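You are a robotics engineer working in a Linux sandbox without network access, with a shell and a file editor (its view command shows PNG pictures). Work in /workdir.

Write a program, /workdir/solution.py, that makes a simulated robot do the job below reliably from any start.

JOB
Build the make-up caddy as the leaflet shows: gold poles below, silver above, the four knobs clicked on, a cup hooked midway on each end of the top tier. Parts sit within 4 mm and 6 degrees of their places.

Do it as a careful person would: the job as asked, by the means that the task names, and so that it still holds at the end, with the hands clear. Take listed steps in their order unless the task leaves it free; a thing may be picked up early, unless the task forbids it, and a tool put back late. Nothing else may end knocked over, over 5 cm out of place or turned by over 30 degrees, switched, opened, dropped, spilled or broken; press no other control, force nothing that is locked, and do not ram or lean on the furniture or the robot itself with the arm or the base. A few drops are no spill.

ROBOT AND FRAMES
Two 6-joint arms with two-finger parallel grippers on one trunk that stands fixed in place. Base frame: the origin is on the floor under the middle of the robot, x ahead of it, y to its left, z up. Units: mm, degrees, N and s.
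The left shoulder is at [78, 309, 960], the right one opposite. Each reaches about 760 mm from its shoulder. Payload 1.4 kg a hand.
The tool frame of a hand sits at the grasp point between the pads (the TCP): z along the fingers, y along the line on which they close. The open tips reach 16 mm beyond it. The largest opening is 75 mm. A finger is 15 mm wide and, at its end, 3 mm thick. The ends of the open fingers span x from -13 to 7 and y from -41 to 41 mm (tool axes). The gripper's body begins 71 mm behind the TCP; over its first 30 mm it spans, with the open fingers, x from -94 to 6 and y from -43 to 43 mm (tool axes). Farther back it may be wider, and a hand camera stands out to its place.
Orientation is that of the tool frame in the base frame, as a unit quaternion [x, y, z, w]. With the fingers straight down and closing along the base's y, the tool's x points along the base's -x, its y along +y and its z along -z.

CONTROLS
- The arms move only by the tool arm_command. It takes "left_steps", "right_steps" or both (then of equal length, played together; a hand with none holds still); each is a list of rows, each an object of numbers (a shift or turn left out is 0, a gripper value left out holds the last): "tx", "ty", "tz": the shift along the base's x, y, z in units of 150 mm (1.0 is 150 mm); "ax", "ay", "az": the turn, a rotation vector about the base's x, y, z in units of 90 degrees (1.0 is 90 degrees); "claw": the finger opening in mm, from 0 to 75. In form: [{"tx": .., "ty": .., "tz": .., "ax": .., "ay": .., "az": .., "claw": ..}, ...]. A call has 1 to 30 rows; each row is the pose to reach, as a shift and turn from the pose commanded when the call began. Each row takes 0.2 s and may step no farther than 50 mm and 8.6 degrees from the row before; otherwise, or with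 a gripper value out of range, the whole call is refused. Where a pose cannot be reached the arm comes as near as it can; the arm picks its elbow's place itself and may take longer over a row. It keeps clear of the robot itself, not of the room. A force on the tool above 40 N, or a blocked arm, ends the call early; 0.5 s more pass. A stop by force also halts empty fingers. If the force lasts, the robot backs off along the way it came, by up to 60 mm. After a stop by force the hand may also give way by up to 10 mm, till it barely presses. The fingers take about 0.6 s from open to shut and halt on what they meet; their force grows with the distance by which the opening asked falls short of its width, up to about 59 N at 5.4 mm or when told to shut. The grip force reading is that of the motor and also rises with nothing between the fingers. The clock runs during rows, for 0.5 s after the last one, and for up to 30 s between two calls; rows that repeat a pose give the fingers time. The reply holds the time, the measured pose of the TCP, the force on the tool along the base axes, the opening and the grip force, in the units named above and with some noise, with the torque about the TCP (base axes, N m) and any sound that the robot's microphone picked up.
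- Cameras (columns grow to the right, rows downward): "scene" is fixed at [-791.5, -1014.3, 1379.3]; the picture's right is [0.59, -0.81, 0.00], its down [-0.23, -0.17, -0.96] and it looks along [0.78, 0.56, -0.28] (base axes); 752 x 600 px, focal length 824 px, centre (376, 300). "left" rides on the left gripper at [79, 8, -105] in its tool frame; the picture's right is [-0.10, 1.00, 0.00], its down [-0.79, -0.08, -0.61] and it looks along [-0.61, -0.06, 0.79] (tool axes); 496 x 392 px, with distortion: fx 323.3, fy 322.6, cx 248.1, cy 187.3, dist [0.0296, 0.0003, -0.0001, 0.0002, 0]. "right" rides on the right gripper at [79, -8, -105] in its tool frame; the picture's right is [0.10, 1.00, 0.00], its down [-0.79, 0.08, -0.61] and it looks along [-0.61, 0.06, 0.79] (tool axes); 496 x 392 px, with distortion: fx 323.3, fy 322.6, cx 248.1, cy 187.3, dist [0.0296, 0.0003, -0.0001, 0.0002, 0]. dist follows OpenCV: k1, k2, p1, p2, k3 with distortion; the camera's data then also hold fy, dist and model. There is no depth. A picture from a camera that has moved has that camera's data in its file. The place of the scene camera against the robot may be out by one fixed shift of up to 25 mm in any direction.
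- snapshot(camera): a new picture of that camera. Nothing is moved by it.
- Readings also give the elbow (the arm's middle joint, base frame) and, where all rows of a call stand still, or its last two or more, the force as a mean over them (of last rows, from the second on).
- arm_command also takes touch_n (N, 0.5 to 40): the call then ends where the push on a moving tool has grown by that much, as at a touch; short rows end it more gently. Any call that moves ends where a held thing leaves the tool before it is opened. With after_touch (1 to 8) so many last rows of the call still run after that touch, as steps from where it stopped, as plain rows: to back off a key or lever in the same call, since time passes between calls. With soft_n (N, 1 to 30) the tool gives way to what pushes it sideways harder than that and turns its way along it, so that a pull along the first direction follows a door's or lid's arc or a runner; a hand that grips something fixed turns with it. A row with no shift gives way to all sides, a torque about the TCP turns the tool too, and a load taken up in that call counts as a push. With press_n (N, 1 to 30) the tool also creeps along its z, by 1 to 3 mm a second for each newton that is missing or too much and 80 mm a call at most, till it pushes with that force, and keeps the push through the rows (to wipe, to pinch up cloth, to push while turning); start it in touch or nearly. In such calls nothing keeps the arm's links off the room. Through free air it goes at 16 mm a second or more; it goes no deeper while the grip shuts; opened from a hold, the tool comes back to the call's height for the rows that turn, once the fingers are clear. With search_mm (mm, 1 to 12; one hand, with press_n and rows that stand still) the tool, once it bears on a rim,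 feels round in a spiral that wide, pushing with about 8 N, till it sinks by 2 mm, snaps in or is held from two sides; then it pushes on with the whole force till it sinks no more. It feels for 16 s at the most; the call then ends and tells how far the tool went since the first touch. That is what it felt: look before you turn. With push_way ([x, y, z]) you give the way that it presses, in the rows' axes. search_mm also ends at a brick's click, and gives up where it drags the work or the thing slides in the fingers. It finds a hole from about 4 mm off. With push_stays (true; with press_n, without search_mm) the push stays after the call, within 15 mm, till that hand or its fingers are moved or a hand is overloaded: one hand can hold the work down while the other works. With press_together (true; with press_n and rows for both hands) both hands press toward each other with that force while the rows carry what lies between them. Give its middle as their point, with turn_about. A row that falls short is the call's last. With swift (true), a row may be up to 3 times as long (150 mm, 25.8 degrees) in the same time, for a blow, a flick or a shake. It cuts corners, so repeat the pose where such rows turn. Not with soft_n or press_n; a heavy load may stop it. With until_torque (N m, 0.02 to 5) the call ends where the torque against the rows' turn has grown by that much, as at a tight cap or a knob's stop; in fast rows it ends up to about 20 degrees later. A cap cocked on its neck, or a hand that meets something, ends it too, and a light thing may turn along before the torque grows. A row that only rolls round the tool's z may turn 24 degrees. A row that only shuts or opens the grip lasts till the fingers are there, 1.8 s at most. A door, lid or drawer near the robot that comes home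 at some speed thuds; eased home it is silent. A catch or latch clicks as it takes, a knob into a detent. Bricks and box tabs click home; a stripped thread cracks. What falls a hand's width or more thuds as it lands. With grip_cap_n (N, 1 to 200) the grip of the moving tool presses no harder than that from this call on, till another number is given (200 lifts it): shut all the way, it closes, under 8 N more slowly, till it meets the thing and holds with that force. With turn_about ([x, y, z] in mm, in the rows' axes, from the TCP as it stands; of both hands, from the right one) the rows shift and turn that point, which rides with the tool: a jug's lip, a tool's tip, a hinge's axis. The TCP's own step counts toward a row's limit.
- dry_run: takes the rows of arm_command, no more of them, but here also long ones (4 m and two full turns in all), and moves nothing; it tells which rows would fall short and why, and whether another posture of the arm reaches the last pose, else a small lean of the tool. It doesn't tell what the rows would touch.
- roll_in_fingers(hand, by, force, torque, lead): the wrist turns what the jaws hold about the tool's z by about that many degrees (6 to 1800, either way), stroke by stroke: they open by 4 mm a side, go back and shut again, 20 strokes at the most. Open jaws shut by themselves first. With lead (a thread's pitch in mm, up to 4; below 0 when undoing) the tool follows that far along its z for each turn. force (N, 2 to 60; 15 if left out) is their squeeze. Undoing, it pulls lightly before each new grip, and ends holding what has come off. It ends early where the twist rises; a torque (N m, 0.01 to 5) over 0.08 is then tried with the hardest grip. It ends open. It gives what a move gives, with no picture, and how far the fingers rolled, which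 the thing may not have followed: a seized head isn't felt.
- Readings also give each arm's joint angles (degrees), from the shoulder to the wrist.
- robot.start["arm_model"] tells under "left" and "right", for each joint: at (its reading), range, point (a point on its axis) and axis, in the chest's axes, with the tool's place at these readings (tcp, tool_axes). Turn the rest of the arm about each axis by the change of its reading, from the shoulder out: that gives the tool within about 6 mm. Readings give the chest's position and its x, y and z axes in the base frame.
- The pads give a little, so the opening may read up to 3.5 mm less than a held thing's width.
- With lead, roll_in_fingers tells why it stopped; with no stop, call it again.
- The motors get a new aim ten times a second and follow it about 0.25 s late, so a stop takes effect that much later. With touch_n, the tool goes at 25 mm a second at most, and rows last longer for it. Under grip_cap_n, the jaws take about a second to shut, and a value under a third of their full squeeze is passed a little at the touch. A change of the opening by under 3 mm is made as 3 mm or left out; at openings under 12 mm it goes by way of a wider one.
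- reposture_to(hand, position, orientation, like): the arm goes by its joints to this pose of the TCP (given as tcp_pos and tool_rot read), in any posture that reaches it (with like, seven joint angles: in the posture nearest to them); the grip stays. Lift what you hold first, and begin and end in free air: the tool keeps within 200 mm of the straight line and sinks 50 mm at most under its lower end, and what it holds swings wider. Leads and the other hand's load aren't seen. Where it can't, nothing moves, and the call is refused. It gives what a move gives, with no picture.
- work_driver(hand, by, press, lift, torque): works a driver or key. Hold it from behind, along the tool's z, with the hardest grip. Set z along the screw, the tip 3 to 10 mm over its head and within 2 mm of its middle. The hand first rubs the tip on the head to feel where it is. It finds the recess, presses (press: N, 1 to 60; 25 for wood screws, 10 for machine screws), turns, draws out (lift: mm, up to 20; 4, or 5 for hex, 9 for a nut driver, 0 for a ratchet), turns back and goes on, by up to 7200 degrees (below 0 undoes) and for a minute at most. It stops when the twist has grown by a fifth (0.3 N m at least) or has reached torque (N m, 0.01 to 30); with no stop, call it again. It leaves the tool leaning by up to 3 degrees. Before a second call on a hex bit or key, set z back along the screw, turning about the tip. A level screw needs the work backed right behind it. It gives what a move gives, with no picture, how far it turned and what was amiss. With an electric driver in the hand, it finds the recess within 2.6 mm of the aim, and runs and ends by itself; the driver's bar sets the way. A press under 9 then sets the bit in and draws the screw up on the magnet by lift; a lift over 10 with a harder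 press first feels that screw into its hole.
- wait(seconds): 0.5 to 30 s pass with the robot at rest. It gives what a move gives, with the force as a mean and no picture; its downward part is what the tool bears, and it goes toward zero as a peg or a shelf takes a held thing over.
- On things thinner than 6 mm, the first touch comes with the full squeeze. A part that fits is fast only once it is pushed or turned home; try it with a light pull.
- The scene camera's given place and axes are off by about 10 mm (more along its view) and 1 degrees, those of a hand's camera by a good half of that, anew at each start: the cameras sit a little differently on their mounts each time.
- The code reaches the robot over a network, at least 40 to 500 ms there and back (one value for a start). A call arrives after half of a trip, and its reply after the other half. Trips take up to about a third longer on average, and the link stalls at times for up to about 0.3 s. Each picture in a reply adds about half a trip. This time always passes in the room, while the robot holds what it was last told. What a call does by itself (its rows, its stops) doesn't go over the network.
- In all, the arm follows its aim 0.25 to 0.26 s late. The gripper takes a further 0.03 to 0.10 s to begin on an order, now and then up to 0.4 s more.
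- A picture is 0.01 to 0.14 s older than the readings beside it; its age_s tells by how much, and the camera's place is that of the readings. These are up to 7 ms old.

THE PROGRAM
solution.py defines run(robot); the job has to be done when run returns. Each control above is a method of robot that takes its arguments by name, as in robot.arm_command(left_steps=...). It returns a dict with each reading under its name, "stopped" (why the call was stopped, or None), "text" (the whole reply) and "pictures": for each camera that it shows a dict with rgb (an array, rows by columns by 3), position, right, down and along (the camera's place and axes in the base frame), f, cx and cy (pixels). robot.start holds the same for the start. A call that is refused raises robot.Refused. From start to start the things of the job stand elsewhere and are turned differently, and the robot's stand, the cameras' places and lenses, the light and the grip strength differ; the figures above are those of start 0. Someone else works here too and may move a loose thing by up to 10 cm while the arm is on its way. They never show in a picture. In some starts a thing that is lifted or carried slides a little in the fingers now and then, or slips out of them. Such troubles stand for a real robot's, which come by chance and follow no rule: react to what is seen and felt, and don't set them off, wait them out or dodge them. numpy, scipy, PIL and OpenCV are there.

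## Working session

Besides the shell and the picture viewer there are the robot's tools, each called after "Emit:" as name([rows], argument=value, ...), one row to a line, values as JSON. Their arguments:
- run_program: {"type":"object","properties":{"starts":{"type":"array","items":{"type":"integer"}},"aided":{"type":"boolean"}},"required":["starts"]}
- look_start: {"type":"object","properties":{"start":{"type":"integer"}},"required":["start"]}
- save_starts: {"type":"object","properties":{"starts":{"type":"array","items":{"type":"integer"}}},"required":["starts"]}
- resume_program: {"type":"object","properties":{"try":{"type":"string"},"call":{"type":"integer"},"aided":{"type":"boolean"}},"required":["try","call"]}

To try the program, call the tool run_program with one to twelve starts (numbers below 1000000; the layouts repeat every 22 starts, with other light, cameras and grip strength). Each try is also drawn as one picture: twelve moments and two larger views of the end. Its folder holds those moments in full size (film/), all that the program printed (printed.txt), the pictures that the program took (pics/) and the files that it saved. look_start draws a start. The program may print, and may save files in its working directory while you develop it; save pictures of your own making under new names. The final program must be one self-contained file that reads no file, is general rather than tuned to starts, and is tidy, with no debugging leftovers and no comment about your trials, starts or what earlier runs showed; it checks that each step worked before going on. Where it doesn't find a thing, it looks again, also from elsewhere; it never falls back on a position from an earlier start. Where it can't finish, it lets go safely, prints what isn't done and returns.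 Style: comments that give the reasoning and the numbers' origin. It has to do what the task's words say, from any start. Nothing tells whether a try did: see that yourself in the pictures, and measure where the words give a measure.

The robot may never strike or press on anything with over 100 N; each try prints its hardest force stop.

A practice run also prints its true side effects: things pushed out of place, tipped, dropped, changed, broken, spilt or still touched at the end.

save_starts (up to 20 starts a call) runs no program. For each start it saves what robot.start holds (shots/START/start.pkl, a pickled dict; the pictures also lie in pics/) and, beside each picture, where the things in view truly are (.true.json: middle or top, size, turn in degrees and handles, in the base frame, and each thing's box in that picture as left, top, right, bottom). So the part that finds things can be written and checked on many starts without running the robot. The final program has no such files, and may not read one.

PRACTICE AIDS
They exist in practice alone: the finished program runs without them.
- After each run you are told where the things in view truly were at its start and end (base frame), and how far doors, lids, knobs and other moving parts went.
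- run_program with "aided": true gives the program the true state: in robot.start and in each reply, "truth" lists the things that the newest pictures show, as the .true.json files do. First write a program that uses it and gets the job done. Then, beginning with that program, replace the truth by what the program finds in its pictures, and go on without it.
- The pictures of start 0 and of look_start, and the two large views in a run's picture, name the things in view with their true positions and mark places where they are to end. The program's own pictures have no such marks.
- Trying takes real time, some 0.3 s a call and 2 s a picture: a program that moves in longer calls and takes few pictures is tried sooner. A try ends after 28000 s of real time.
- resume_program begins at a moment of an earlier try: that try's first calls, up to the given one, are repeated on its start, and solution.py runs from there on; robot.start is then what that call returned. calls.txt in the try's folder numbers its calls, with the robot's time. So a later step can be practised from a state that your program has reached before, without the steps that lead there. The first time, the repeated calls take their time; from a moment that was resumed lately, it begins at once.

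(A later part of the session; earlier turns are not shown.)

```bash
cd /workdir; cat dev/src/50_finding.py dev/src/60_arm.py
```

```text
# ------------------------------------------------------------------------------- finding parts

CELL = 2.0          # the overhead maps' mm per cell


def colour_mask(view, colour):
    """Where the picture has a kind's colour. The limits lie midway between the kit's colours."""
    red, blue = view.chroma
    if colour is PINK:
        return (red > 0.2) & (blue > -0.07)
    if colour is GOLDEN:
        return (red > -0.15) & (blue < -0.5)
    return (red < -0.12) & (blue < -0.09)


def silhouette(view, thing):
    mask = np.zeros((view.height, view.width), np.uint8)
    seen = apply(inverse(view.T) @ thing.T, thing.kind.shape.points)
    if (seen[:, Z] > 20).sum() > 2:
        cv2.fillConvexPoly(mask, cv2.convexHull(view.pixels(seen[seen[:, Z] > 20]).round().astype(np.int32)), 1)
    return mask


def grown(mask, pixels):
    return cv2.dilate(mask, cv2.getStructuringElement(cv2.MORPH_ELLIPSE, (2 * pixels + 1,) * 2))


def overhead(views, kind, cells, known):
    """What the views show at these cells of a level plane, as a mean over the views. What really lies
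    in the plane adds up; the rest smears out. For a coloured kind it is the share of views that show
    the colour. For the others it is the edges, as complex numbers that turn twice as fast as they do."""
    total, count = 0, 0
    for view in views:
        seen = apply(inverse(view.T), cells)
        pixels = view.pixels(seen)
        valid = view.shows(pixels, seen[..., Z])
        alike = [silhouette(view, thing) for thing in known if thing.kind.colour is kind.colour]
        if alike:
            valid &= sample(grown(np.max(alike, 0), 3), pixels) == 0
        if kind.colour:
            value = sample(colour_mask(view, kind.colour).astype(np.float32), pixels)
        else:
            down, across = np.gradient(np.log(sample(view.rgb.mean(2), pixels) + 20))
            slope = down + 1j * across
            value = slope ** 2 / (abs(slope) ** 2 + 0.03 ** 2)
        total, count = total + value * valid, count + valid
    return total / (count + 0.5)


def template(kind, T):
    """What `overhead` gives for a part at pose T above the origin."""
    half = int((kind.shape.radius + 14) / CELL)
    inside = np.zeros((2 * half + 1,) * 2, np.uint8)
    cells = apply(T, kind.shape.points)[:, [Y, X]] / CELL + half
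    cv2.fillConvexPoly(inside, cv2.convexHull((cells * 16).astype(np.int32)), 1, shift=4)
    if kind.colour:
        ring = cv2.dilate(inside, np.ones((11, 11))) - cv2.dilate(inside, np.ones((3, 3)))
        return inside / inside.sum() - ring / ring.sum()
    down, across = np.gradient(cv2.GaussianBlur(inside.astype(float), (0, 0), 1.2))
    edges = (down + 1j * across) ** 2
    return edges / abs(edges).sum()


def resting_poses(kind):
    """The ways a part can rest on a level top, with its middle above the origin."""
    turns = [np.eye(4)]
    if kind in (GOLD, SILVER):
        turns.append(turn(Y, 90))
    if kind is KNOB:        # on its ball and the end of its stem
        turns.insert(0, turn(Y, 90 - math.degrees(math.asin((BALL_RADIUS - STEM_RADIUS) / BALL_HEIGHT))))
    if kind is CUP:
        turns += [turn(Y, -90), turn(X, 90), turn(X, -90), turn(Y, math.degrees(math.atan2(LIP_END, HOOK_X - CUP_X)))]
    poses = []
    for T in turns:
        x, y, _ = apply(T, kind.shape.middle)
        poses.append(shift(-x, -y, 0 if kind is BASE else -apply(T, kind.shape.points)[:, Z].min()) @ T)
    return poses


def correlate(image, kernel):
    parts = (np.real, np.imag) if np.iscomplexobj(image) else (np.real,)
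    return sum(cv2.filter2D(part(image).astype(np.float32), -1, part(kernel).astype(np.float32),
                            borderType=cv2.BORDER_CONSTANT) for part in parts)


def rough_poses(views, kind, xs, ys, floor, known):
    """Yields the likeliest places of a part that rests on this floor within the two ranges, each
    as a list of poses to try."""
    xs, ys, rests = np.arange(*xs, CELL), np.arange(*ys, CELL), resting_poses(kind)
    yaws = np.arange(0, 180, 4 if kind in (BASE, TIER) else 10)
    scores, best_yaws, maps = [], [], {}
    for rest in rests:
        heights = apply(rest, kind.shape.points)[:, Z]
        level = 8 * round((heights.max() if kind is TIER else (heights.min() + heights.max()) / 2) / 8)
        if level not in maps:
            cells = np.stack(np.meshgrid(xs, ys, [floor + level], indexing="ij"), -1)[:, :, 0]
            maps[level] = overhead(views, kind, cells, known) ** (3 if kind.colour else 1)
        by_yaw = np.array([correlate(maps[level], template(kind, turn(Z, yaw) @ rest)) for yaw in yaws])
        scores.append(by_yaw.max(0))
        best_yaws.append(yaws[by_yaw.argmax(0)])
    # The maps tell little of which way round a small part lies; the outlines decide that.
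    spins = (0,) if kind in (BASE, TIER) else (0, 180) if kind in (GOLD, SILVER) else (0, 90, 180, 270)
    best, gap = np.max(scores, 0), int(0.8 * kind.shape.radius / CELL)
    while best.max() > 0.05:
        i, j = np.unravel_index(best.argmax(), best.shape)
        yield [shift(xs[i], ys[j], floor) @ turn(Z, yaw[i, j] + spin) @ rest
               for rest, score, yaw in zip(rests, scores, best_yaws) if score[i, j] > 0.6 * best[i, j]
               for spin in spins]
        best[max(i - gap, 0):i + gap + 1, max(j - gap, 0):j + gap + 1] = 0


def colour_agreement(views, thing, others):
    """How well a thing's silhouette and the patch of its colour overlap, other things apart."""
    shared = total = 0
    for view in views:
        inside = silhouette(view, thing)
        counted = (grown(inside, 6) > 0) & (view.free_depth > norm(thing.middle - view.T[:3, 3]))
        if not counted.any():
            continue
        for other in others:
            if other.kind is not MAT and (other.kind.colour is PINK or other.kind in (GOLD, SILVER)) and (
                    norm(other.middle - thing.middle) < 130 + other.kind.shape.radius):
                counted &= grown(silhouette(view, other), 2) == 0
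        coloured, inside = colour_mask(view, thing.kind.colour or GREEN)[counted], inside[counted] > 0
        if thing.kind.colour:
            shared, total = shared + (coloured & inside).sum(), total + (coloured | inside).sum()
        else:
            shared, total = shared + (~coloured & inside).sum(), total + inside.sum()
    return shared / max(total, 1) if thing.kind is not SILVER else 1      # silver mirrors the mat


def match(views, kind, T, known, covariance):
    """Fits a part from pose T on, with the cameras held nearly fixed. Gives (merit from 0 to 1, pose)."""
    belief, middle, views = Belief(), shift(*kind.shape.middle), [copy.copy(view) for view in views]
    for view in views:
        view.chain = [view.T, Guess(belief, np.eye(4), spread(0.6, 0.1))]
    pivot = Thing(belief, kind, None, shift(*(T @ middle)[:3, 3]), covariance)
    thing = Thing(belief, kind, pivot, inverse(pivot.T) @ T, spread(0, 0))
    share, count = agreement(fit(belief, views, known + [thing], [thing]), thing)
    if any(norm(thing.middle - other.middle) < min(0.6 * min(kind.shape.radius, other.kind.shape.radius), 20 + 50 * (
            kind in (BASE, TIER))) for other in known if other.kind.shape.radius < 1.5 * kind.shape.radius):
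        return 0, thing.T
    return share * count / (count + 10) * colour_agreement(views, thing, known), thing.T


def best_match(views, kind, poses, known, covariance):
    """Tries all the poses on the four nearest views that show the place, and the best two on eight."""
    def distance(view):
        seen = apply(inverse(view.T) @ poses[0], kind.shape.middle)
        return norm(seen) + 1000 * (not view.shows(view.pixels(seen), seen[Z]))

    views = sorted(views, key=distance)
    for count in (4, 8):
        results = sorted((match(views[:count], kind, T, known, covariance) for T in poses), key=lambda r: -r[0])
        poses = [T for _, T in results[:2]]
    return results[0]


def rough_mat(views):
    """The mat lies about square to the robot; this finds the place that covers the most green."""
    xs, ys = np.arange(100, 1000, 10.0), np.arange(-800, 800, 10.0)
    cells = np.stack(np.meshgrid(xs, ys, [MAT_TOP], indexing="ij"), -1)[:, :, 0]
    green = np.minimum(overhead(views, MAT, cells, []), 0.6).astype(np.float32)
    covered = cv2.boxFilter(green, -1, (int(MAT_Y / 5) + 1, int(MAT_X / 5) + 1), borderType=cv2.BORDER_CONSTANT)
    i, j = np.unravel_index(covered.argmax(), covered.shape)
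    return shift(xs[i], ys[j], MAT_TOP) if covered.max() > 0.15 else None
# ----------------------------------------------------------------------------------------- arms

SLOP = spread((1.5, 1.1, 1.1), 0.25)        # what fixed joint errors leave unexplained from posture to posture
# Measured by pressing on a fixed thing: N m a radian for each joint, and the mm a newton by which
# the arm bends beyond what its motors read.
JOINT_STIFFNESS, FLEX = np.array([400, 400, 600, 13, 10.5, 10]), 0.35


class Arm:
    """One arm's readings, and the guesses that lead from them to where its tool really is."""

    def __init__(self, belief, name):
        self.name, self.side = name, SIDES[name]
        sizes = (0.5, 1.0, 1.0, 2.5, 2.5, 2.5)          # the task: mostly 2 to 6 degrees in all
        self.errors = [Guess(belief, np.eye(4), spread(0, np.eye(3)[axis] * size))
                       for axis, size in zip(JOINT_AXES, sizes)]
        self.slop = Guess(belief, np.eye(4), SLOP)
        self.mount = Guess(belief, camera_mount(self.side), spread(6, 0.45))
        self.reading, self.q, self.width, self.force = None, None, 75.0, np.zeros(3)
        self.bias = np.zeros(3)                         # its camera's places count from a zero up to 1 mm off
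        self.opening, self.way_up = 75.0, None          # while down at a part: how wide to open, where to rise to
        self.sent = None                                # while it presses: where the command has got to
        self.balance, self.lens = None, None            # its camera's colour gains, and a view of the open hand

    def read(self, T):
        """Takes a new reading of the tool. The slop changes wholly over some 150 mm or 30 degrees."""
        if self.reading is not None:
            step = step_between(self.reading, T)
            share = math.exp(-norm(step[:3]) / 300 - norm(step[3:]) / 60)
            self.slop.fade(share)
            self.slop.loosen((1 - share ** 2) * SLOP)
            self.slop.T = twist(share * untwist(self.slop.T))
        self.reading, self.q = T, backward(self.side, T)

    def links(self, q):
        return [link for pair in zip(link_steps(self.side, q), self.errors) for link in pair] + [FLANGE_TO_TOOL]

    def chain(self):
        return self.links(self.q) + [self.slop]

    @property
    def T(self):
        return end_of(self.chain())

    @property
    def offsets(self):
        """True joint angles minus read ones."""
        return np.array([untwist(error.T)[3 + axis] for error, axis in zip(self.errors, JOINT_AXES)])

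    def joints_for(self, T):
        """The read joint angles at which the real tool is at T."""
        return backward(self.side, T @ inverse(self.slop.T)) - self.offsets

    def reading_for(self, T):
        return forward(self.side, self.joints_for(T))

    def lead_for(self, newtons):
        """By what step the command must lead the tool for it to press straight down that much harder."""
        frames = link_frames(self.side, self.q)
        torques = [T[:3, axis] @ cross(frames[-1][:3, 3] - T[:3, 3], np.array([0, 0, -newtons / 1000]))
                   for T, axis in zip(frames, JOINT_AXES)]
        ahead = forward(self.side, self.q + np.degrees(torques / JOINT_STIFFNESS))
        return step_between(self.reading, shift(z=-FLEX * newtons) @ ahead)

    def blocks(self):
        frames = link_frames(self.side, self.q + self.offsets)[:-1] + [self.T]
        return [apply(frames[link], corners) for link, corners in arm_blocks(self.side, self.width)]
```

```bash
cd /workdir; cat dev/src/70_planning.py
```

```text
# ------------------------------------------------------------------------------------- planning

RANDOM = np.random.default_rng(1)
FAR = 25.0                                                  # clearances beyond this are all alike
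SWING = np.array([10, 10, 8, 4.5, 3.5, 2])                  # mm that a degree of each joint moves the hand
DECK_EDGE, DECK_TOP = 175.0, 857.0                          # the deck that the arms stand on
DECK = shift(DECK_EDGE - 100, 0, DECK_TOP - 32), (100, 425, 32)         # boxes: their middle and half sizes
TRUNK = shift(0, 0, 1300), (60, 60, 500)
# The leaflet's easel stands behind the mat's right half; this is a box around it in the mat's frame.
LEAFLET = shift(397, -327, 120) @ turn(Z, -77), (220, 106, 145)


def ball_centres(arm, q, width, load=None):
    """Centres and radii of an arm's balls at read joint angles; `load` adds points in the tool frame."""
    balls = arm_balls(arm.side, round(width))
    if load is not None:
        balls = np.r_[balls, np.c_[np.full(len(load), 6), load, np.zeros(len(load))]]
    frames = link_frames(arm.side, q + arm.offsets)
    centres = np.empty(q.shape[:-1] + (len(balls), 3))
    for link in set(balls[:, 0]):
        centres[..., balls[:, 0] == link, :] = apply(frames[int(link)], balls[balls[:, 0] == link, 1:4])
    return centres, balls[:, 4] + 3 * (balls[:, 4] > 14)    # the big balls are the rougher fit


def arm_cloud(arm, q, width, load=None):
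    """Points round an arm. The robot holds the other one back up to 23 mm before the balls meet; 13 mm
    of that are added here, and every plan keeps at least 13 more."""
    centres, radii = ball_centres(arm, q, width, load)
    big = radii > 7
    return np.r_[centres[~big], (centres[big, None] + (radii[big, None, None] + 13) * BALL).reshape(-1, 3)]


def box_distance(points, T, half_sizes):
    beyond = abs(apply(inverse(T), points)) - half_sizes
    return norm(np.maximum(beyond, 0)) + np.minimum(beyond.max(-1), 0)


class Space:
    """What must not be touched: points on the things, the mat, the table and a few boxes."""

    def __init__(self, mat, clouds, floor=MAT_TOP - MAT_THICKNESS):
        self.mat, self.clouds, self.floor = mat, clouds, floor
        self.tree = cKDTree(np.concatenate([np.zeros((1, 3)), *clouds]), balanced_tree=False, compact_nodes=False)

    def plus(self, *clouds):
        return Space(self.mat, [*self.clouds, *clouds], self.floor)

    def tree_distance(self, centres, radii):
        """From each ball to the nearest of the points."""
        radii, gaps = np.broadcast_to(radii, centres.shape[:-1]), np.zeros(centres.shape[:-1])
        for group in (radii < 14, radii >= 14):
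            gaps[group] = self.tree.query(centres[group], distance_upper_bound=FAR + radii[group].max(initial=0))[0]
        return np.minimum(gaps - radii, FAR)

    def distance(self, centres, radii):
        """From each ball to the nearest thing."""
        boxes = DECK, TRUNK, (self.mat @ LEAFLET[0], LEAFLET[1])
        return np.minimum(self.tree_distance(centres, radii), np.min([box_distance(centres, *b) for b in boxes], 0) - radii)

    def height(self, centres, radii=0.0):
        """From each ball to the mat or the table."""
        above_mat = box_distance(centres, self.mat @ shift(z=-50), (MAT_X, MAT_Y, 50))
        return np.minimum(above_mat, centres[..., Z] - self.floor) - radii

    def gaps(self, arm, q, width, load=None):
        """An arm's clearance, and how far it stays above parts that may lie where they are not known to be."""
        centres, radii = ball_centres(arm, q, width, load)
        return np.stack([np.minimum(self.distance(centres, radii), self.height(centres, radii)).min(-1),
                         (centres[..., Z] - radii).min(-1) - MAT_TOP - BASE_RIM + 5], -1)

    def clearance(self, arm, q, width, load=None):
        return self.gaps(arm, q, width, load)[..., 0]


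def straight(a, b, spacing):
    return a + np.linspace(0, 1, int(norm((b - a) * SWING) / spacing) + 2)[:, None] * (b - a)


def find_path(arm, space, goal, load=None, room=15.0):
    """The joint angles at the corners of a short free way to the goal, or None. It is a random
    roadmap whose legs are checked only when the shortest way uses them."""
    ends = np.array([arm.q, goal])
    at_ends = space.gaps(arm, ends, arm.width, load)

    def free(q):
        # Near an end that is itself tight, the way only has to widen as it leaves.
        needed = (at_ends - 1 + 0.1 * norm((q[:, None] - ends) * SWING)[..., None]).min(1)
        return (space.gaps(arm, q, arm.width, load) >= np.minimum(needed, room)).all(-1)

    if free(straight(*ends, 12)).all():
        return ends
    for count in (150, 600):
        up, back = grid((40, 90, 150), (0, 60, 140))
        tools = forward(arm.side, ends)[:, None]
        away = unit((tools[..., :3, 3] - shoulder(arm.side)) * [1, 1, 0]) * back[:, None]
        raised = backward(arm.side, shift(-away[..., X], -away[..., Y], up) @ tools).reshape(-1, 6)
        scatter = RANDOM.normal(size=(count, 6)) * [25, 25, 25, 25, 15, 20] * RANDOM.uniform(0.2, 1.3, (count, 1))
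        nodes = np.r_[raised, ends[0] + RANDOM.uniform(0, 1, (count, 1)) * (ends[1] - ends[0]) + scatter]
        nodes = nodes[joint_margin(nodes) > 3]
        nodes = np.r_[ends, nodes[free(nodes)]]
        lengths, checked = norm((nodes[:, None] - nodes) * SWING) + 40, set()
        while len(checked) < count:
            previous = dijkstra(lengths, indices=1, return_predecessors=True)[1]
            if previous[0] < 0:
                break
            way = [0]
            while way[-1] != 1:
                way.append(previous[way[-1]])
            for leg in set(itertools.pairwise(way)) - checked:
                checked.add(leg)
                if not free(straight(*nodes[list(leg)], 12)).all():
                    lengths[leg] = lengths[leg[::-1]] = 0           # no leg
                    break
            else:
                return nodes[way]
    return None


def viewpoints(arm, space, targets, distances, tilts, wanted=150, count=3000):
    """Random free postures whose camera faces one of the targets. While too few turn up, the ranges
    of distance and tilt widen. Gives joints and cameras."""
    def between(low, high):
        return RANDOM.uniform(low, high, count)

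    mount, joints = arm.mount.T, np.zeros((0, 6))
    for wider in range(0, 32, 4):
        tools = pointing(between(-150, 150), between(tilts[0] - wider, tilts[1] + wider))
        cameras = tools @ mount @ turn(Z, between(-20, 20))
        cameras[:, :3, 3] = targets[RANDOM.integers(len(targets), size=count)]
        # The target shows just beyond the fingertips, where the picture is free all across.
        ray = unit(np.c_[between(-0.1, 0.1), between(-0.25, -0.1), np.ones(count)])
        ray *= between(distances[0], distances[1] + 4 * wider)[:, None]
        q = backward(arm.side, cameras @ shift(*-ray.T) @ inverse(mount)) - arm.offsets
        q = q[joint_margin(q) > 6][:600]
        joints = np.r_[joints, q[space.clearance(arm, q, 75) > 20]]
        if len(joints) >= wanted:
            break
    return joints, forward(arm.side, joints + arm.offsets) @ mount


def line_of_sight(space, cameras, targets, short_of):
    """For each camera and target, whether the way between is free until so many mm before the target."""
    toward = cameras[:, None, :3, 3] - targets
    points = targets[:, None] + unit(toward)[:, :, None] * np.arange(short_of, 260, 8.0)[:, None]
    beyond = np.arange(short_of, 260, 8.0) > norm(toward)[..., None]
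    return ((space.tree.query(points, distance_upper_bound=6)[0] > 5) | beyond).all(-1)


# --------------------------------------------------------------------------------------- grasps

Grasp = collections.namedtuple("Grasp", "T width opening cost")     # T: the tool in the part's frame
Move = collections.namedtuple("Move", "cost thing arm grasp start goal")
SLACK = 2.5         # mm or degrees of the planned margins that may be used up once a part is in the hand
HOVER = {BASE: 45, TIER: 45, GOLD: 70, SILVER: 60, KNOB: 45, CUP: 50}       # the fingers are then clear above it


def finger_drop(tilt):
    """How far the fingertips' lowest corner lies under the TCP."""
    return 16 * math.cos(math.radians(tilt)) + 7 * abs(math.sin(math.radians(tilt)))


@functools.cache
def grasps_of(kind, makeshift=False):
    """The ways to hold a part. For round parts, `likenesses` supplies the turn about their axis.
    Makeshift grasps only serve to get a small part out of a tight or far place."""
    found = []
    if kind in (GOLD, SILVER):
        top = GOLD_SHOULDER if kind is GOLD else SILVER_SHOULDER
        holds = (14, 3, 5, 0), (28, 3, 10, 0.3), (28, 0, 12.5, 0.8)        # the last is for a pole that lies
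        for (below, across, depth, cost), tilt in itertools.product(holds, range(-140, 141, 10)):
            found.append(Grasp(shift(z=top - below) @ pointing(0, tilt) @ shift(across, 0, -depth), 14, 34,
                               cost + abs(abs(tilt) - 40) / 100))
    if kind is KNOB:        # by the ball, near the tips, since the ball lies only 10 mm above the table
        for tilt, (depth, opening, cost) in itertools.product(range(-150, 151, 6), ((10, 35, 0), (12.5, 29, 1))):
            found.append(Grasp(shift(z=BALL_HEIGHT) @ pointing(0, tilt) @ shift(1, 0, -depth), 21, opening, cost))
    if kind is KNOB and makeshift:      # askew by the ball, or from the ball to the stem's end
        lying = resting_poses(KNOB)[0]
        ball, end = apply(lying, [[0, 0, BALL_HEIGHT], [0, 0, 0]])
        for heading, tilt, roll in itertools.product(range(0, 360, 15), (-30, 0, 20, 35, 44, 50, 53, 56), (0, -18, 18)):
            tool = pointing(heading, tilt) @ turn(Z, roll) @ shift(1, 0, -12.5)
            reach = abs((end - ball) @ tool[:3, Y])
            middle, width = (ball, 21) if reach < 19 else (ball + 0.35 * (end - ball), 12 + reach)
            if roll == 0 or tilt > 45:
                found.append(Grasp(inverse(lying) @ shift(*middle) @ tool, round(width), 33 if reach < 19 else 48, 2 + abs(roll) / 18))
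    if kind in (BASE, TIER):        # by a wall, as deep as the floor allows
        for heading, tilt in itertools.product((0, 90, 180, 270), (-30, -15, 0, 15, 30, 40, 50, 58)):
            out, length = (TRAY_Y, TRAY_X) if heading % 180 == 0 else (TRAY_X, TRAY_Y)
            for side, along in itertools.product((1, -1), (0, -15, 15) + (-35, 35, -55) * (length == TRAY_X)):
                z = (BASE_RIM if kind is BASE else TIER_RIM) - 18 + finger_drop(tilt)
                found.append(Grasp(turn(Z, heading) @ shift(along, side * (out - WALL / 2), z) @ pointing(0, tilt),
                                   WALL, 22, abs(along) / 50 + out / 200))
    if kind is CUP:
        for way, tilt in itertools.product((0, 180), range(-120, 121, 10)):
            z, tool = CUP_RIM - 17 + finger_drop(tilt), turn(Z, way) @ pointing(0, tilt)
            found.append(Grasp(shift(-3, 0, 26) @ tool @ shift(z=-4), 2 * CUP_Y, 64, 0.3))                 # across it
            if abs(tilt) <= 60:
                found.append(Grasp(shift(1.4 - CUP_X, 0, z) @ turn(Z, 90) @ tool, WALL, 20, 0.2))     # by a wall
                found += [Grasp(shift(-3, s * (CUP_Y - 1.4), z) @ tool, WALL, 20, 0.6) for s in (1, -1)]
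    if kind is CUP and makeshift:       # across it either way, over the hook's lip too, and a little askew
        for way, askew, tilt in itertools.product(range(0, 360, 90), (0, -8, 8), (45, 50, 54, 58, 61, 64)):
            x, z, width = (-3, 30, 2 * CUP_Y) if way % 180 == 0 else ((HOOK_X - CUP_X) / 2, 37, HOOK_X + CUP_X)
            found.append(Grasp(shift(x, 0, z) @ pointing(way + askew, tilt) @ shift(z=-6), width + abs(askew) / 6, 66,
                               2 + abs(askew) / 4))
    own = cKDTree(kind.skin)

    def fits(grasp):
        balls = arm_balls(0, grasp.opening)
        balls = balls[balls[:, 0] == 6]
        return (own.query(apply(grasp.T, balls[:, 1:4]))[0] - balls[:, 4] - 8 * (balls[:, 4] > 14)).min() > 3

    return [grasp for grasp in found if fits(grasp)]


def likenesses(kind, T, leans=(0, -12, 12, -24, 24)):
    """The poses that look the same as T. A lying round part keeps only those with y about level."""
    if kind is CUP:
        return T[None]
    if kind in (BASE, TIER):
        return T @ turn(Z, [0, 180])
    if T[Z, Z] > 0.85:
        return T @ turn(Z, np.arange(0, 360, 15))
    return T @ turn(Z, math.degrees(math.atan2(T[Z, Y], T[Z, X])) + np.add(*grid((0, 180), leans)))


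def grasp_costs(arm, space, kind, grasps, poses, wanted=True, slack=0):
    """For each pose and grasp, how awkward it is to come straight down to it; infinite if impossible."""
    tools = poses[:, None] @ np.array([g.T for g in grasps])
    q = backward(arm.side, shift(z=np.array([0, 0.4, 1]) * HOVER[kind])[:, None, None] @ tools) - arm.offsets
    margin = joint_margin(q).min(0) + slack
    # Fingers that point back to their own side put the wrist where the other hand has to watch from.
    costs = 4 * np.exp(-abs(margin) / 6) + 2.5 * np.maximum(arm.side * tools[..., Y, Z], 0)
    # Nearly level fingers press badly, since the wrist is the softest joint.
    tilt = np.degrees(np.arccos(np.clip(-tools[..., Z, Z], -1, 1)))
    costs += np.maximum(tilt - 60, 0) / 8
    costs[(margin < 3) | (tilt > 72 + 4 * slack) | ~np.array(wanted)] = np.inf
    for opening, level in itertools.product({g.opening for g in grasps}, q):
        chosen = np.isfinite(costs) & [g.opening == opening for g in grasps]
        if chosen.any():
            balls = ball_centres(arm, level[chosen], opening)
            gap, height = space.distance(*balls).min(-1) + slack, space.height(*balls).min(-1) + slack + 1
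            costs[chosen] += np.where((gap > 1) & (height > 0), 2 * np.exp(-abs(gap) / 4) + np.exp(-abs(height) / 1.5), np.inf)
    return costs


def best_of(arm, space, kind, grasps, T, slack=0):
    """For each grasp, its least cost among T's likenesses, and that likeness."""
    poses = likenesses(kind, T)
    costs = grasp_costs(arm, space, kind, grasps, poses, slack=slack)
    return costs.min(0), poses[costs.argmin(0)]


def present_grasp(thing):
    return Grasp(inverse(thing.guess.T), thing.parent.width, thing.parent.opening, 0)


def ways_to_hold(arms, thing, space, whim=0, makeshift=False):
    """For each arm that can: the grasps, their costs, the likenesses they take, and the slack allowed
    later on. A part in the hand has just its grasp. `whim` adds chance to the costs."""
    if thing.parent in arms:
        return [(thing.parent, [present_grasp(thing)], np.zeros(1), [thing.T], SLACK)]
    grasps, ways = grasps_of(thing.kind, makeshift), []
    for arm in arms:
        costs, starts = best_of(arm, space, thing.kind, grasps, thing.T)
        ways.append((arm, grasps, costs + [g.cost for g in grasps] + RANDOM.uniform(0, whim, len(grasps)), starts, 0))
    return ways


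def direct_move(ways, thing, goal, space):
    """The best way to bring a thing to the goal without changing the grasp."""
    moves = []
    for arm, grasps, picks, starts, slack in ways:
        puts, goals = best_of(arm, space, thing.kind, grasps, goal, slack)
        # A hand that reaches across the middle leaves the other one no room to watch.
        puts += np.maximum(-arm.side * (goals @ np.array([g.T for g in grasps]))[:, Y, 3], 0) / 100
        k = (picks + puts).argmin()
        moves.append(Move(picks[k] + puts[k], thing, arm, grasps[k], starts[k], goals[k]))
    return min(moves, key=lambda move: move.cost)


def detour(arms, ways, thing, goal, spots, space, later_space):
    """The best move to one of the resting spots, from which a second move reaches the goal."""
    kind = thing.kind
    poses = np.array([likenesses(kind, spot, [0]) for spot in spots])

    def at_spots(arm, room, grasps, other_end, slack=0):
        wanted = other_end <= min(np.sort(other_end)[:25].max(), 1e3)
        return (grasp_costs(arm, room, kind, grasps, poses.reshape(-1, 4, 4), wanted, slack) + other_end).reshape(len(spots), -1)

    # Where no second move is in sight, a spot nearer to the goal is still a gain.
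    seconds, moves = 30 + norm(spots[:, :3, 3] - goal[:3, 3]) / 20, []
    for arm in arms:
        puts = best_of(arm, later_space, kind, grasps_of(kind), goal)[0] + [g.cost for g in grasps_of(kind)]
        seconds = np.minimum(seconds, at_spots(arm, later_space, grasps_of(kind), puts).min(1))
    for arm, grasps, picks, starts, slack in ways:
        costs = at_spots(arm, space, grasps, picks, slack) + seconds[:, None]
        spot, likeness, k = np.unravel_index(costs.argmin(), (*poses.shape[:2], len(grasps)))
        moves.append(Move(costs.min(), thing, arm, grasps[k], starts[k], poses[spot, likeness]))
    return min(moves, key=lambda move: move.cost)


def last_resort(thing, spots, space):
    """For a part that sits askew in the fingers: the move that brings it lowest over one of the spots,
    however it is then turned."""
    arm, kind, grasp = thing.parent, thing.kind, present_grasp(thing)
    spots = np.repeat(spots[:, :3, 3], 8, axis=0)
    tools = pointing(RANDOM.uniform(-90, 90, len(spots)), RANDOM.uniform(-30, 60, len(spots)))
    points = np.r_[apply(thing.guess.T, kind.shape.points), box((-13, 7), (-20, 20), (0, 16))]      # and the fingertips
    x, y, z = apply(tools @ thing.guess.T, kind.shape.middle).T
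    lift = 1 - apply(tools, points)[..., Z].min(1)
    goals = shift(spots[:, X] - x, spots[:, Y] - y, space.mat[Z, 3] + lift) @ tools @ thing.guess.T
    costs = 60 + z + lift + grasp_costs(arm, space, kind, [grasp], goals, slack=SLACK)[:, 0]
    return Move(costs.min(), thing, arm, grasp, thing.T, goals[costs.argmin()])
```

```bash
cd /workdir; cat dev/src/80_bench.py
```

```text
# ------------------------------------------------------------------------- moving and looking

TABLE_AREA = (-230, 300), (-490, 490)       # where loose parts can lie within reach, in the mat's frame
GONE, DOUBTFUL = 0.22, 0.6                  # a part in its believed place gives a merit of 0.4 to 1
PATIENCE = 42                               # so many plain failures are borne in all


class Trouble(Exception):
    """A step did not work out; the message says how. A grave one uses up more of the patience."""

    def __init__(self, message, weight=1):
        super().__init__(message)
        self.weight = weight


def rows_for(arm, poses, claw=None, origin=None):
    """The argument of arm_command or dry_run that leads from the origin through the poses."""
    steps = [step_between(arm.reading if origin is None else origin, T) / [150, 150, 150, 90, 90, 90] for T in poses]
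    grip = {} if claw is None else {"claw": float(claw)}
    return {arm.name + "_steps": [dict(zip(("tx", "ty", "tz", "ax", "ay", "az"), s.tolist()), **grip) for s in steps]}


def note(*words):
    print(*words)


class Bench:
    """The robot and all that is known about the table: it moves the arms and looks."""

    def __init__(self, robot):
        self.robot, self.belief, self.heard = robot, Belief(), ""
        self.arms = [Arm(self.belief, name) for name in SIDES]
        self.read(robot.start)
        self.homes = {arm: backward(arm.side, shift(270, 430 * arm.side, 1010) @ pointing(20 * arm.side, 0))
                      for arm in self.arms}
        self.mat = self.new(MAT, None, shift(500, 0, MAT_TOP))
        upright = spread((0.5, 0.5, 0.2), (0.4, 0.4, 0))
        self.parts = [self.new(kind, self.mat, shift(ROW_X, side * y), upright)
                      for kind, side in ((GOLD, 1), (SILVER, -1)) for y in ROW_YS]
        fittings = [self.new(kind, self.mat, shift(ROW_X, y)) for kind, ys in ((HOLDER, ROW_YS), (PEG, PEG_YS)) for y in ys]
        self.known = [self.mat, *fittings, *self.parts]
        self.base = self.new(BASE, self.mat, np.eye(4))
        self.parts += [self.base] + [self.new(kind, self.mat, np.eye(4)) for kind in [TIER] * 2 + [CUP] * 2 + [KNOB] * 4]
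        self.floor = MAT_TOP + GOLD_TIP + 15        # until the table has been seen, the arms stay above all parts
        self.seen = []                              # the sightings of the last look
        self.suspect = None                         # a place at which things were not as believed

    def new(self, kind, parent, T, covariance=np.zeros((6, 6))):
        return Thing(self.belief, kind, parent, T, covariance)

    def other(self, arm):
        return self.arms[arm is self.arms[0]]

    def held_by(self, arm):
        return next((thing for thing in self.known if thing.parent is arm), None)

    def free_arms(self):
        return [arm for arm in self.arms if not self.held_by(arm)]

    def missing(self):
        return [part for part in self.parts if part not in self.known]

    def lose(self, thing):
        self.suspect = thing.middle
        thing.put(self.mat, thing.T, 0, 0)
        self.known.remove(thing)

    def space(self, without=None, around=None):
        """The things that stand, and the arm `around` as it is now."""
        clouds = [apply(thing.T, thing.kind.skin) for thing in self.known[1:]
                  if thing is not without and thing.parent not in self.arms]
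        if around:
            clouds.append(arm_cloud(around, around.q, around.width, self.load(around)))
        return Space(self.mat.T, clouds, self.floor)

    def load(self, arm):
        """Some 400 points on what the arm holds, in the tool frame."""
        thing = self.held_by(arm)
        return thing and apply(thing.guess.T, thing.kind.skin[::len(thing.kind.skin) // 400 + 1])

    # ------------------------------------------------------------------------------------ moving

    def read(self, reply):
        self.heard += str(reply.get("heard", ""))
        for arm in self.arms:
            turned = Rotation.from_quat(reply[arm.name + "_tool_rot"]).as_matrix()
            arm.read(pose(turned, arm.bias + reply[arm.name + "_tcp_pos"]))
            arm.width, arm.force = max(reply[arm.name + "_gripper_width"], 0), np.array(reply[arm.name + "_ft_force"])

    def command(self, arm, poses, claw=None, origin=None, **options):
        """Plays rows through these read poses. They count from the reading, so the lead that the
        command has over the soft arm is kept."""
        reply = self.robot.arm_command(**rows_for(arm, poses, claw, origin), **options)
        self.read(reply)
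        thing = self.held_by(arm)
        if thing and arm.width < 0.8:       # the thinnest wall still keeps the jaws 1.9 mm apart
            self.lose(thing)
            raise Trouble(f"the {thing.kind.name} slipped out of the {arm.name} hand")
        if reply["stopped"]:
            self.suspect = arm.T[:3, 3]
            raise Trouble(f"the {arm.name} arm was stopped: {reply['stopped']}", PATIENCE / 3)
        if "would meet" in reply["text"]:
            raise Trouble(f"the {arm.name} arm was held back from the robot itself")

    def grip(self, arm, opening, force=200):
        self.command(arm, [arm.reading] * 3, opening, grip_cap_n=force)

    def make_room(self, arm, postures, width):
        """Sends the other arm home if it is in the way of these postures."""
        other = self.other(arm)
        space = Space(self.mat.T, [arm_cloud(other, other.q, other.width, self.load(other))])
        if space.tree_distance(*ball_centres(arm, np.array(postures), width, self.load(arm))).min() < 13:
            self.find_way(other, self.homes[other])

    def travel(self, arm, goal, claw=None, polite=True):
        """Takes the arm to these joint angles on a free way, and gives whether it got there. If asked
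        politely, the other arm makes room."""
        other = self.other(arm)
        if claw is not None and claw < arm.width - 3:
            self.grip(arm, claw)
        if polite:
            self.make_room(arm, [goal], max(arm.width, claw or 0))
        there = self.find_way(arm, goal) or (
            polite and self.find_way(other, self.homes[other]) and self.find_way(arm, goal))
        if there and claw is not None and claw > arm.width + 3:
            self.grip(arm, claw)
        return there

    def find_way(self, arm, goal):
        """Plans a way and plays it in rows of at most 40 mm and 7 degrees, shorter ones toward its ends
        and corners. Gives whether the arm got there."""
        path, poses = find_path(arm, self.space(around=self.other(arm)), goal, self.load(arm)), [arm.reading]
        if path is None:
            return False
        for a, b in itertools.pairwise(path):
            q = straight(a, b, 10)
            steps = np.array([step_between(A, B) for A, B in itertools.pairwise(forward(arm.side, q))])
            effort = np.r_[0, np.cumsum(np.maximum(norm(steps[:, :3]) / 40, norm(steps[:, 3:]) / 7))]
            count = math.ceil(effort[-1] + 1.2)
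            speeds = np.minimum(np.minimum(np.arange(count), np.arange(count)[::-1]) + 0.4, 1)
            shares = np.interp(np.cumsum(speeds) / speeds.sum() * effort[-1], effort, np.linspace(0, 1, len(q)))
            poses += list(forward(arm.side, a + shares[:, None] * (b - a)))
        for k in range(0, len(poses) - 1, 30):
            # An arm that is held back would leave the planned way, so the robot is asked first.
            leg = poses[k + 1:k + 31]
            if "would meet" in self.robot.dry_run(**rows_for(arm, leg, origin=poses[k]))["text"]:
                note("  dry run says no")
                return False
            self.command(arm, leg, origin=poses[k])
            if norm(step_between(arm.reading, leg[-1]) * [1, 1, 1, 3, 3, 3]) > 30:
                note("  fell short", step_between(arm.reading, leg[-1]))
                return False
        return True

    def shift_by(self, arm, step, speed=15):
        """Moves the command straight by a step, so many mm a row."""
        count = min(30, math.ceil(max(norm(step[:3]) / speed, norm(step[3:]) / 4, 1)))
        self.command(arm, [stepped(arm.reading, step * (k + 1) / count) for k in range(count)])

    def servo(self, arm, T, tolerance, tries=2, speed=12):
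        """Brings the real tool straight to T. The soft arm misses, so it is sent on by what is left; far
        out it sticks and then jumps, so later steps are cut down."""
        for share in (1, 1, 0.7, 0.5, 0.5)[:tries]:
            step = step_between(arm.T, T)
            if max(norm(step[:3]), norm(step[3:])) > tolerance:
                self.shift_by(arm, share * step_between(arm.reading, arm.reading_for(T)), speed)

    # ----------------------------------------------------------------------------------- looking

    def picture(self, arm):
        reply = self.robot.snapshot(camera=arm.name)
        picture, self.heard = reply["pictures"][arm.name], self.heard + str(reply.get("heard", ""))
        camera = pose(np.transpose([picture["right"], picture["down"], picture["along"]]), picture["position"])
        tool = camera @ inverse(camera_mount(arm.side))
        arm.bias += 0.3 * np.clip(step_between(arm.reading, tool)[:3], -1.5, 1.5)
        arm.read(tool)
        return picture

    def view(self, arm, own_slop=False):
        """A new view. One that is to outlast the arm's next move needs a slop of its own."""
        picture = self.picture(arm)
        slop = Guess(self.belief, np.eye(4), SLOP) if own_slop else arm.slop
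        blocks = arm.blocks() + self.other(arm).blocks() + [apply(DECK[0], box(*np.outer(DECK[1], (-1, 1))))]
        return View(picture, arm.balance, arm.links(arm.q) + [slop, arm.mount], blocks)

    def fit(self, views, widest=30):
        return fit(self.belief, views, self.known, [thing for thing in self.known if thing.kind is not PEG], widest)

    def merit(self, views, thing):
        """From 0 to 1, how well the last look bears out a thing's pose. If little of it shows, it tends to a half."""
        share, count = agreement(self.seen, thing)
        colour = colour_agreement(views, thing, [other for other in self.known if other is not thing])
        note("      merit", thing.kind.name, share, count, colour)
        return (share * min(1, colour / 0.5) * count + 5) / (count + 10)

    def riders(self, mover):
        return [thing for thing in self.known if thing.rides_on(mover)]

    def shake(self, mover, mm):
        """Allows that a thing has slid between the pads, or been nudged on what carries it, by about so much."""
        if mover.parent in self.arms:
            mover.loosen((mm, 0.3 * mm, mm), (0.4 * mm, 1.3 * mm, 0.4 * mm), mover.parent.T)
        else:
            loose = 0.05 if len(self.riders(mover)) > 1 else 0.4        # the caddy stands on its four feet
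            mover.loosen((mm, mm, loose * mm), np.array([loose, loose, min(80 / mover.kind.shape.radius, 3)]) * mm)

    def slips(self, mover):
        """Motions by which a thing may have gone astray, and their sizes: along its own axes, and in the
        plane of the pads or of the table. The first is no motion."""
        held, radius = mover.parent in self.arms, mover.kind.shape.radius
        plane = mover.parent.T @ shift(z=8) @ turn(X, 90) if held else shift(*mover.middle)
        along = np.arange(-1, 1, 0.01) * max(radius, 25)
        x, y = grid(*[np.linspace(-1, 1, 41) * (14 if held else 22)] * 2)
        u, v, angle = RANDOM.normal(size=(3, 600)) * [[6], [6], [min(600 / radius, 30)]] * RANDOM.uniform(size=(3, 600))
        motions = np.concatenate([shift()[None], mover.T @ shift(*np.kron(np.eye(3), along)) @ inverse(mover.T),
                                  plane @ np.r_[shift(x, y), shift(u, v) @ turn(Z, angle)] @ inverse(plane)])
        corners = apply(mover.T, mover.kind.skin[::len(mover.kind.skin) // 8])
        return motions, norm(apply(motions, corners) - corners).mean(1)

    def reconsider(self, mover, views, prior):
        """The fit follows the nearest edges, which are the wrong ones after a slip or a nudge. So the
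        edges vote on many motions, and the winner is fitted too. It stays if it explains clearly more."""
        riders, (motions, sizes) = self.riders(mover), self.slips(mover)
        share, count = agreement(self.seen, *riders)
        margins = (3 + 0.03 * count) * (1 + np.minimum(sizes, 12) / 6)      # a long jump needs more proof
        votes = sum(s.votes(motions) for s in self.seen if s.thing in riders) - margins
        if not count or (share > DOUBTFUL and votes.max() < votes[0] + margins[0]):
            return
        fitted, self.belief.P = self.belief.saved(), prior.copy()
        mover.guess.T = inverse(mover.parent.T) @ motions[votes.argmax()] @ mover.T
        self.shake(mover, 2 if share > DOUBTFUL else 3)
        seen = self.fit(views)
        new_share, new_count = agreement(seen, *riders)
        better = (new_share - share) * min(count, new_count) > margins[votes.argmax()]
        note("    refit" if better else "    kept", mover.kind.name, share, count, new_share, new_count, sizes[votes.argmax()], votes.max() - votes[0])
        if better:
            self.seen = seen
        else:
            self.belief.restore(fitted)

    def settle(self, views, things):
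        """Fits all known things to the views, and makes sure of those given. Gives their merits."""
        prior = self.belief.P.copy()
        self.seen = self.fit(views)
        for mover in dict.fromkeys(thing.root() for thing in things):
            self.reconsider(mover, views, prior)
        return {thing: self.merit(views, thing) for thing in things}

    def look(self, arms, *things, least=GONE):
        """Takes a picture with each of the arms and makes sure of the things."""
        merits = self.settle([self.view(arm) for arm in arms], things)
        note("    look", [(thing.kind.name, merit) for thing, merit in merits.items()])
        for thing, merit in merits.items():
            if merit < least:
                self.suspect = thing.middle
                raise Trouble(f"the {thing.kind.name} is not where it was")

    def calibrate(self, arm):
        """The camera sits up to 17 mm from its given place. Its own fingers, dark against the wall, show where."""
        self.travel(arm, backward(arm.side, shift(450, 430 * arm.side, 1000) @ pointing(20 * arm.side, 38)))
        count = len(self.belief.guesses)
        for opening in (20, 75):
            self.grip(arm, opening)
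            picture = self.picture(arm)
            arm.balance = white_balance([picture])
            body = [corners for link, corners in arm_blocks(arm.side, arm.width)[:1]]
            fingers = [self.new(FINGERS[s], None, shift(y=s * arm.width / 2), spread(0.1, 0.05)) for s in (1, -1)]
            seen = fit(self.belief, [View(picture, arm.balance, [arm.mount], body)], fingers, fingers)
            note("fingers", arm.name, [agreement(seen, finger) for finger in fingers])
        self.belief.forget_from(count)
        arm.lens = View(picture, arm.balance, [arm.mount], [c for link, c in arm_blocks(arm.side, 75) if link == 6])

    def tour(self, spots, count, distances, earlier=()):
        """Takes so many views that between them show the spots as often and as variously as may be."""
        def shown(arm, cameras):
            seen = apply(inverse(cameras), spots)
            visible = arm.lens.shows(arm.lens.pixels(seen), seen[..., Z])
            toward = cameras[:, None, :3, 3] - spots
            visible &= toward[..., Z] * (spots[:, X] - DECK_EDGE) > -toward[..., X] * (DECK_TOP - spots[:, Z])
            return visible * np.minimum(1, 350 / norm(toward)) ** 2 * (unit(toward)[..., Z] > 0.35), unit(toward)

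        space, options, chosen = self.space(), [], []
        for arm in self.free_arms():
            q, cameras = viewpoints(arm, space, spots, distances, (-25, 35), 300)
            worth, toward = shown(arm, cameras)
            if len(spots) < 40:
                worth = worth * line_of_sight(space, cameras, spots, 45)
            options += [[arm, *option] for option in zip(q, worth, toward)]
        taken = [tuple(a[0] for a in shown(self.arms[0], view.T[None])) for view in earlier]
        for _ in range(min(count, len(options))):
            for worth, toward in taken:
                for option in options:      # a spot that has been seen is worth less, most so from the same side
                    option[2] = option[2] * (1 - worth * (0.3 + 0.6 * np.maximum((option[3] * toward).sum(1), 0) ** 8))
            arm, q, *last = options.pop(max(range(len(options)), key=lambda k: options[k][2].sum()))
            chosen.append((arm, q))
            taken = [last]
        views = []
        while chosen:
            arm, q = chosen.pop(min(range(len(chosen)), key=lambda k: norm((chosen[k][1] - chosen[k][0].q) * SWING)
                                    + 1e4 * (chosen[k][0] is not chosen[0][0])))
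            if self.travel(arm, q, 75):
                views.append(self.view(arm, own_slop=True))
        return views

    def ground(self, spacing, around=None, radius=0):
        """Points a little above the mat's level: all over the table, or just around a place."""
        points = apply(self.mat.T, np.stack(grid(*(np.arange(*ends, spacing) for ends in TABLE_AREA), [10]), -1))
        return points if around is None else points[norm(points[:, :2] - around[:2]) < radius]

    def survey(self):
        """Finds the mat, the arms' errors and the loose parts."""
        for arm in self.arms:
            self.calibrate(arm)
        count, views = len(self.belief.guesses), []
        for arm, (x, y, heading) in itertools.product(self.arms, ((300, 330, -5), (280, 150, -25))):
            self.travel(arm, backward(arm.side, shift(x, y * arm.side, 1020) @ pointing(heading * arm.side, 0)))
            views.append(self.view(arm, own_slop=True))
        if rough_mat(views) is None:
            views += self.tour(self.ground(35), 8, (280, 450), views)
        if (rough := rough_mat(views)) is None:
            raise Trouble("the mat is not to be seen", PATIENCE / 2)
        self.mat.guess.reset(rough, spread((25, 25, 1), (0.05, 0.05, 3)))
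        views += self.tour(self.ground(35), 12, (280, 450), views)
        prior = self.belief.P.copy()
        fit(self.belief, views, self.known, [self.mat], 60)
        self.belief.P = prior       # the same pictures are used again, with the poles to sharpen the fit
        seen = self.fit(views, 12)
        note("mat", untwist(self.mat.T), agreement(seen, self.mat), [arm.offsets for arm in self.arms])
        self.floor = MAT_TOP + HOOK_TOP + 10        # the poles are known now, and the rest is lower than this
        self.find_missing(views, self.ground(20))
        self.belief.forget_from(count)
        self.floor = self.mat.T[Z, 3] - MAT_THICKNESS

    def find(self, kind, views, area, floor, tries, known):
        """Yields the poses of parts of one kind that rest on a floor. Doubtful places get a closer look."""
        (low, high), loose = (area.min(0), area.max(0)), spread(4, (5, 5, 4 if kind in (BASE, TIER) else 20))
        least = 0.3 if kind.colour else 0.5         # edges alone match by chance more easily than with a colour
        for poses in itertools.islice(rough_poses(views, kind, (low[X], high[X]), (low[Y], high[Y]), floor, known), tries):
            merit, T = best_match(views, kind, poses, known, loose)
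            note("find", kind.name, merit, T[:3, 3])
            if least / 2 < merit < 0.6:
                middle, near = apply(poses[0], kind.shape.middle), 170 + 1.2 * kind.shape.radius
                closer = self.tour(middle + kind.shape.radius * BALL[:12] * [1, 1, 0], 3, (near, near + 70))
                views += closer
                self.fit(closer, 8)
                merit, T = max((merit, T), best_match(views, kind, poses + [T], known, loose), key=lambda r: r[0])
                note("  closer", merit, T[:3, 3])
            if merit > least:
                yield T

    def found(self, thing, T, views):
        thing.put(self.mat, T, 3, 4)
        self.known.append(thing)
        fit(self.belief, views, self.known, [thing], 6)

    def find_missing(self, views, area):
        """Seeks the missing parts on the table, and then in the trays."""
        for kind in (BASE, TIER, CUP, KNOB, GOLD, SILVER):
            floors = [(area, self.mat.T[Z, 3] - 2)]
            floors += [(apply(tray.T, tray.kind.shape.points), tray.T[Z, 3] + (17.5 if tray.kind is BASE else 2))
                       for tray in self.known if tray.kind in (BASE, TIER) and kind not in (BASE, TIER)]
            for points, floor in floors:
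                missing = [part for part in self.missing() if part.kind is kind]
                for thing, T in zip(missing, self.find(kind, views, points, floor, len(missing) + 4, self.known)):
                    self.found(thing, T, views)
```

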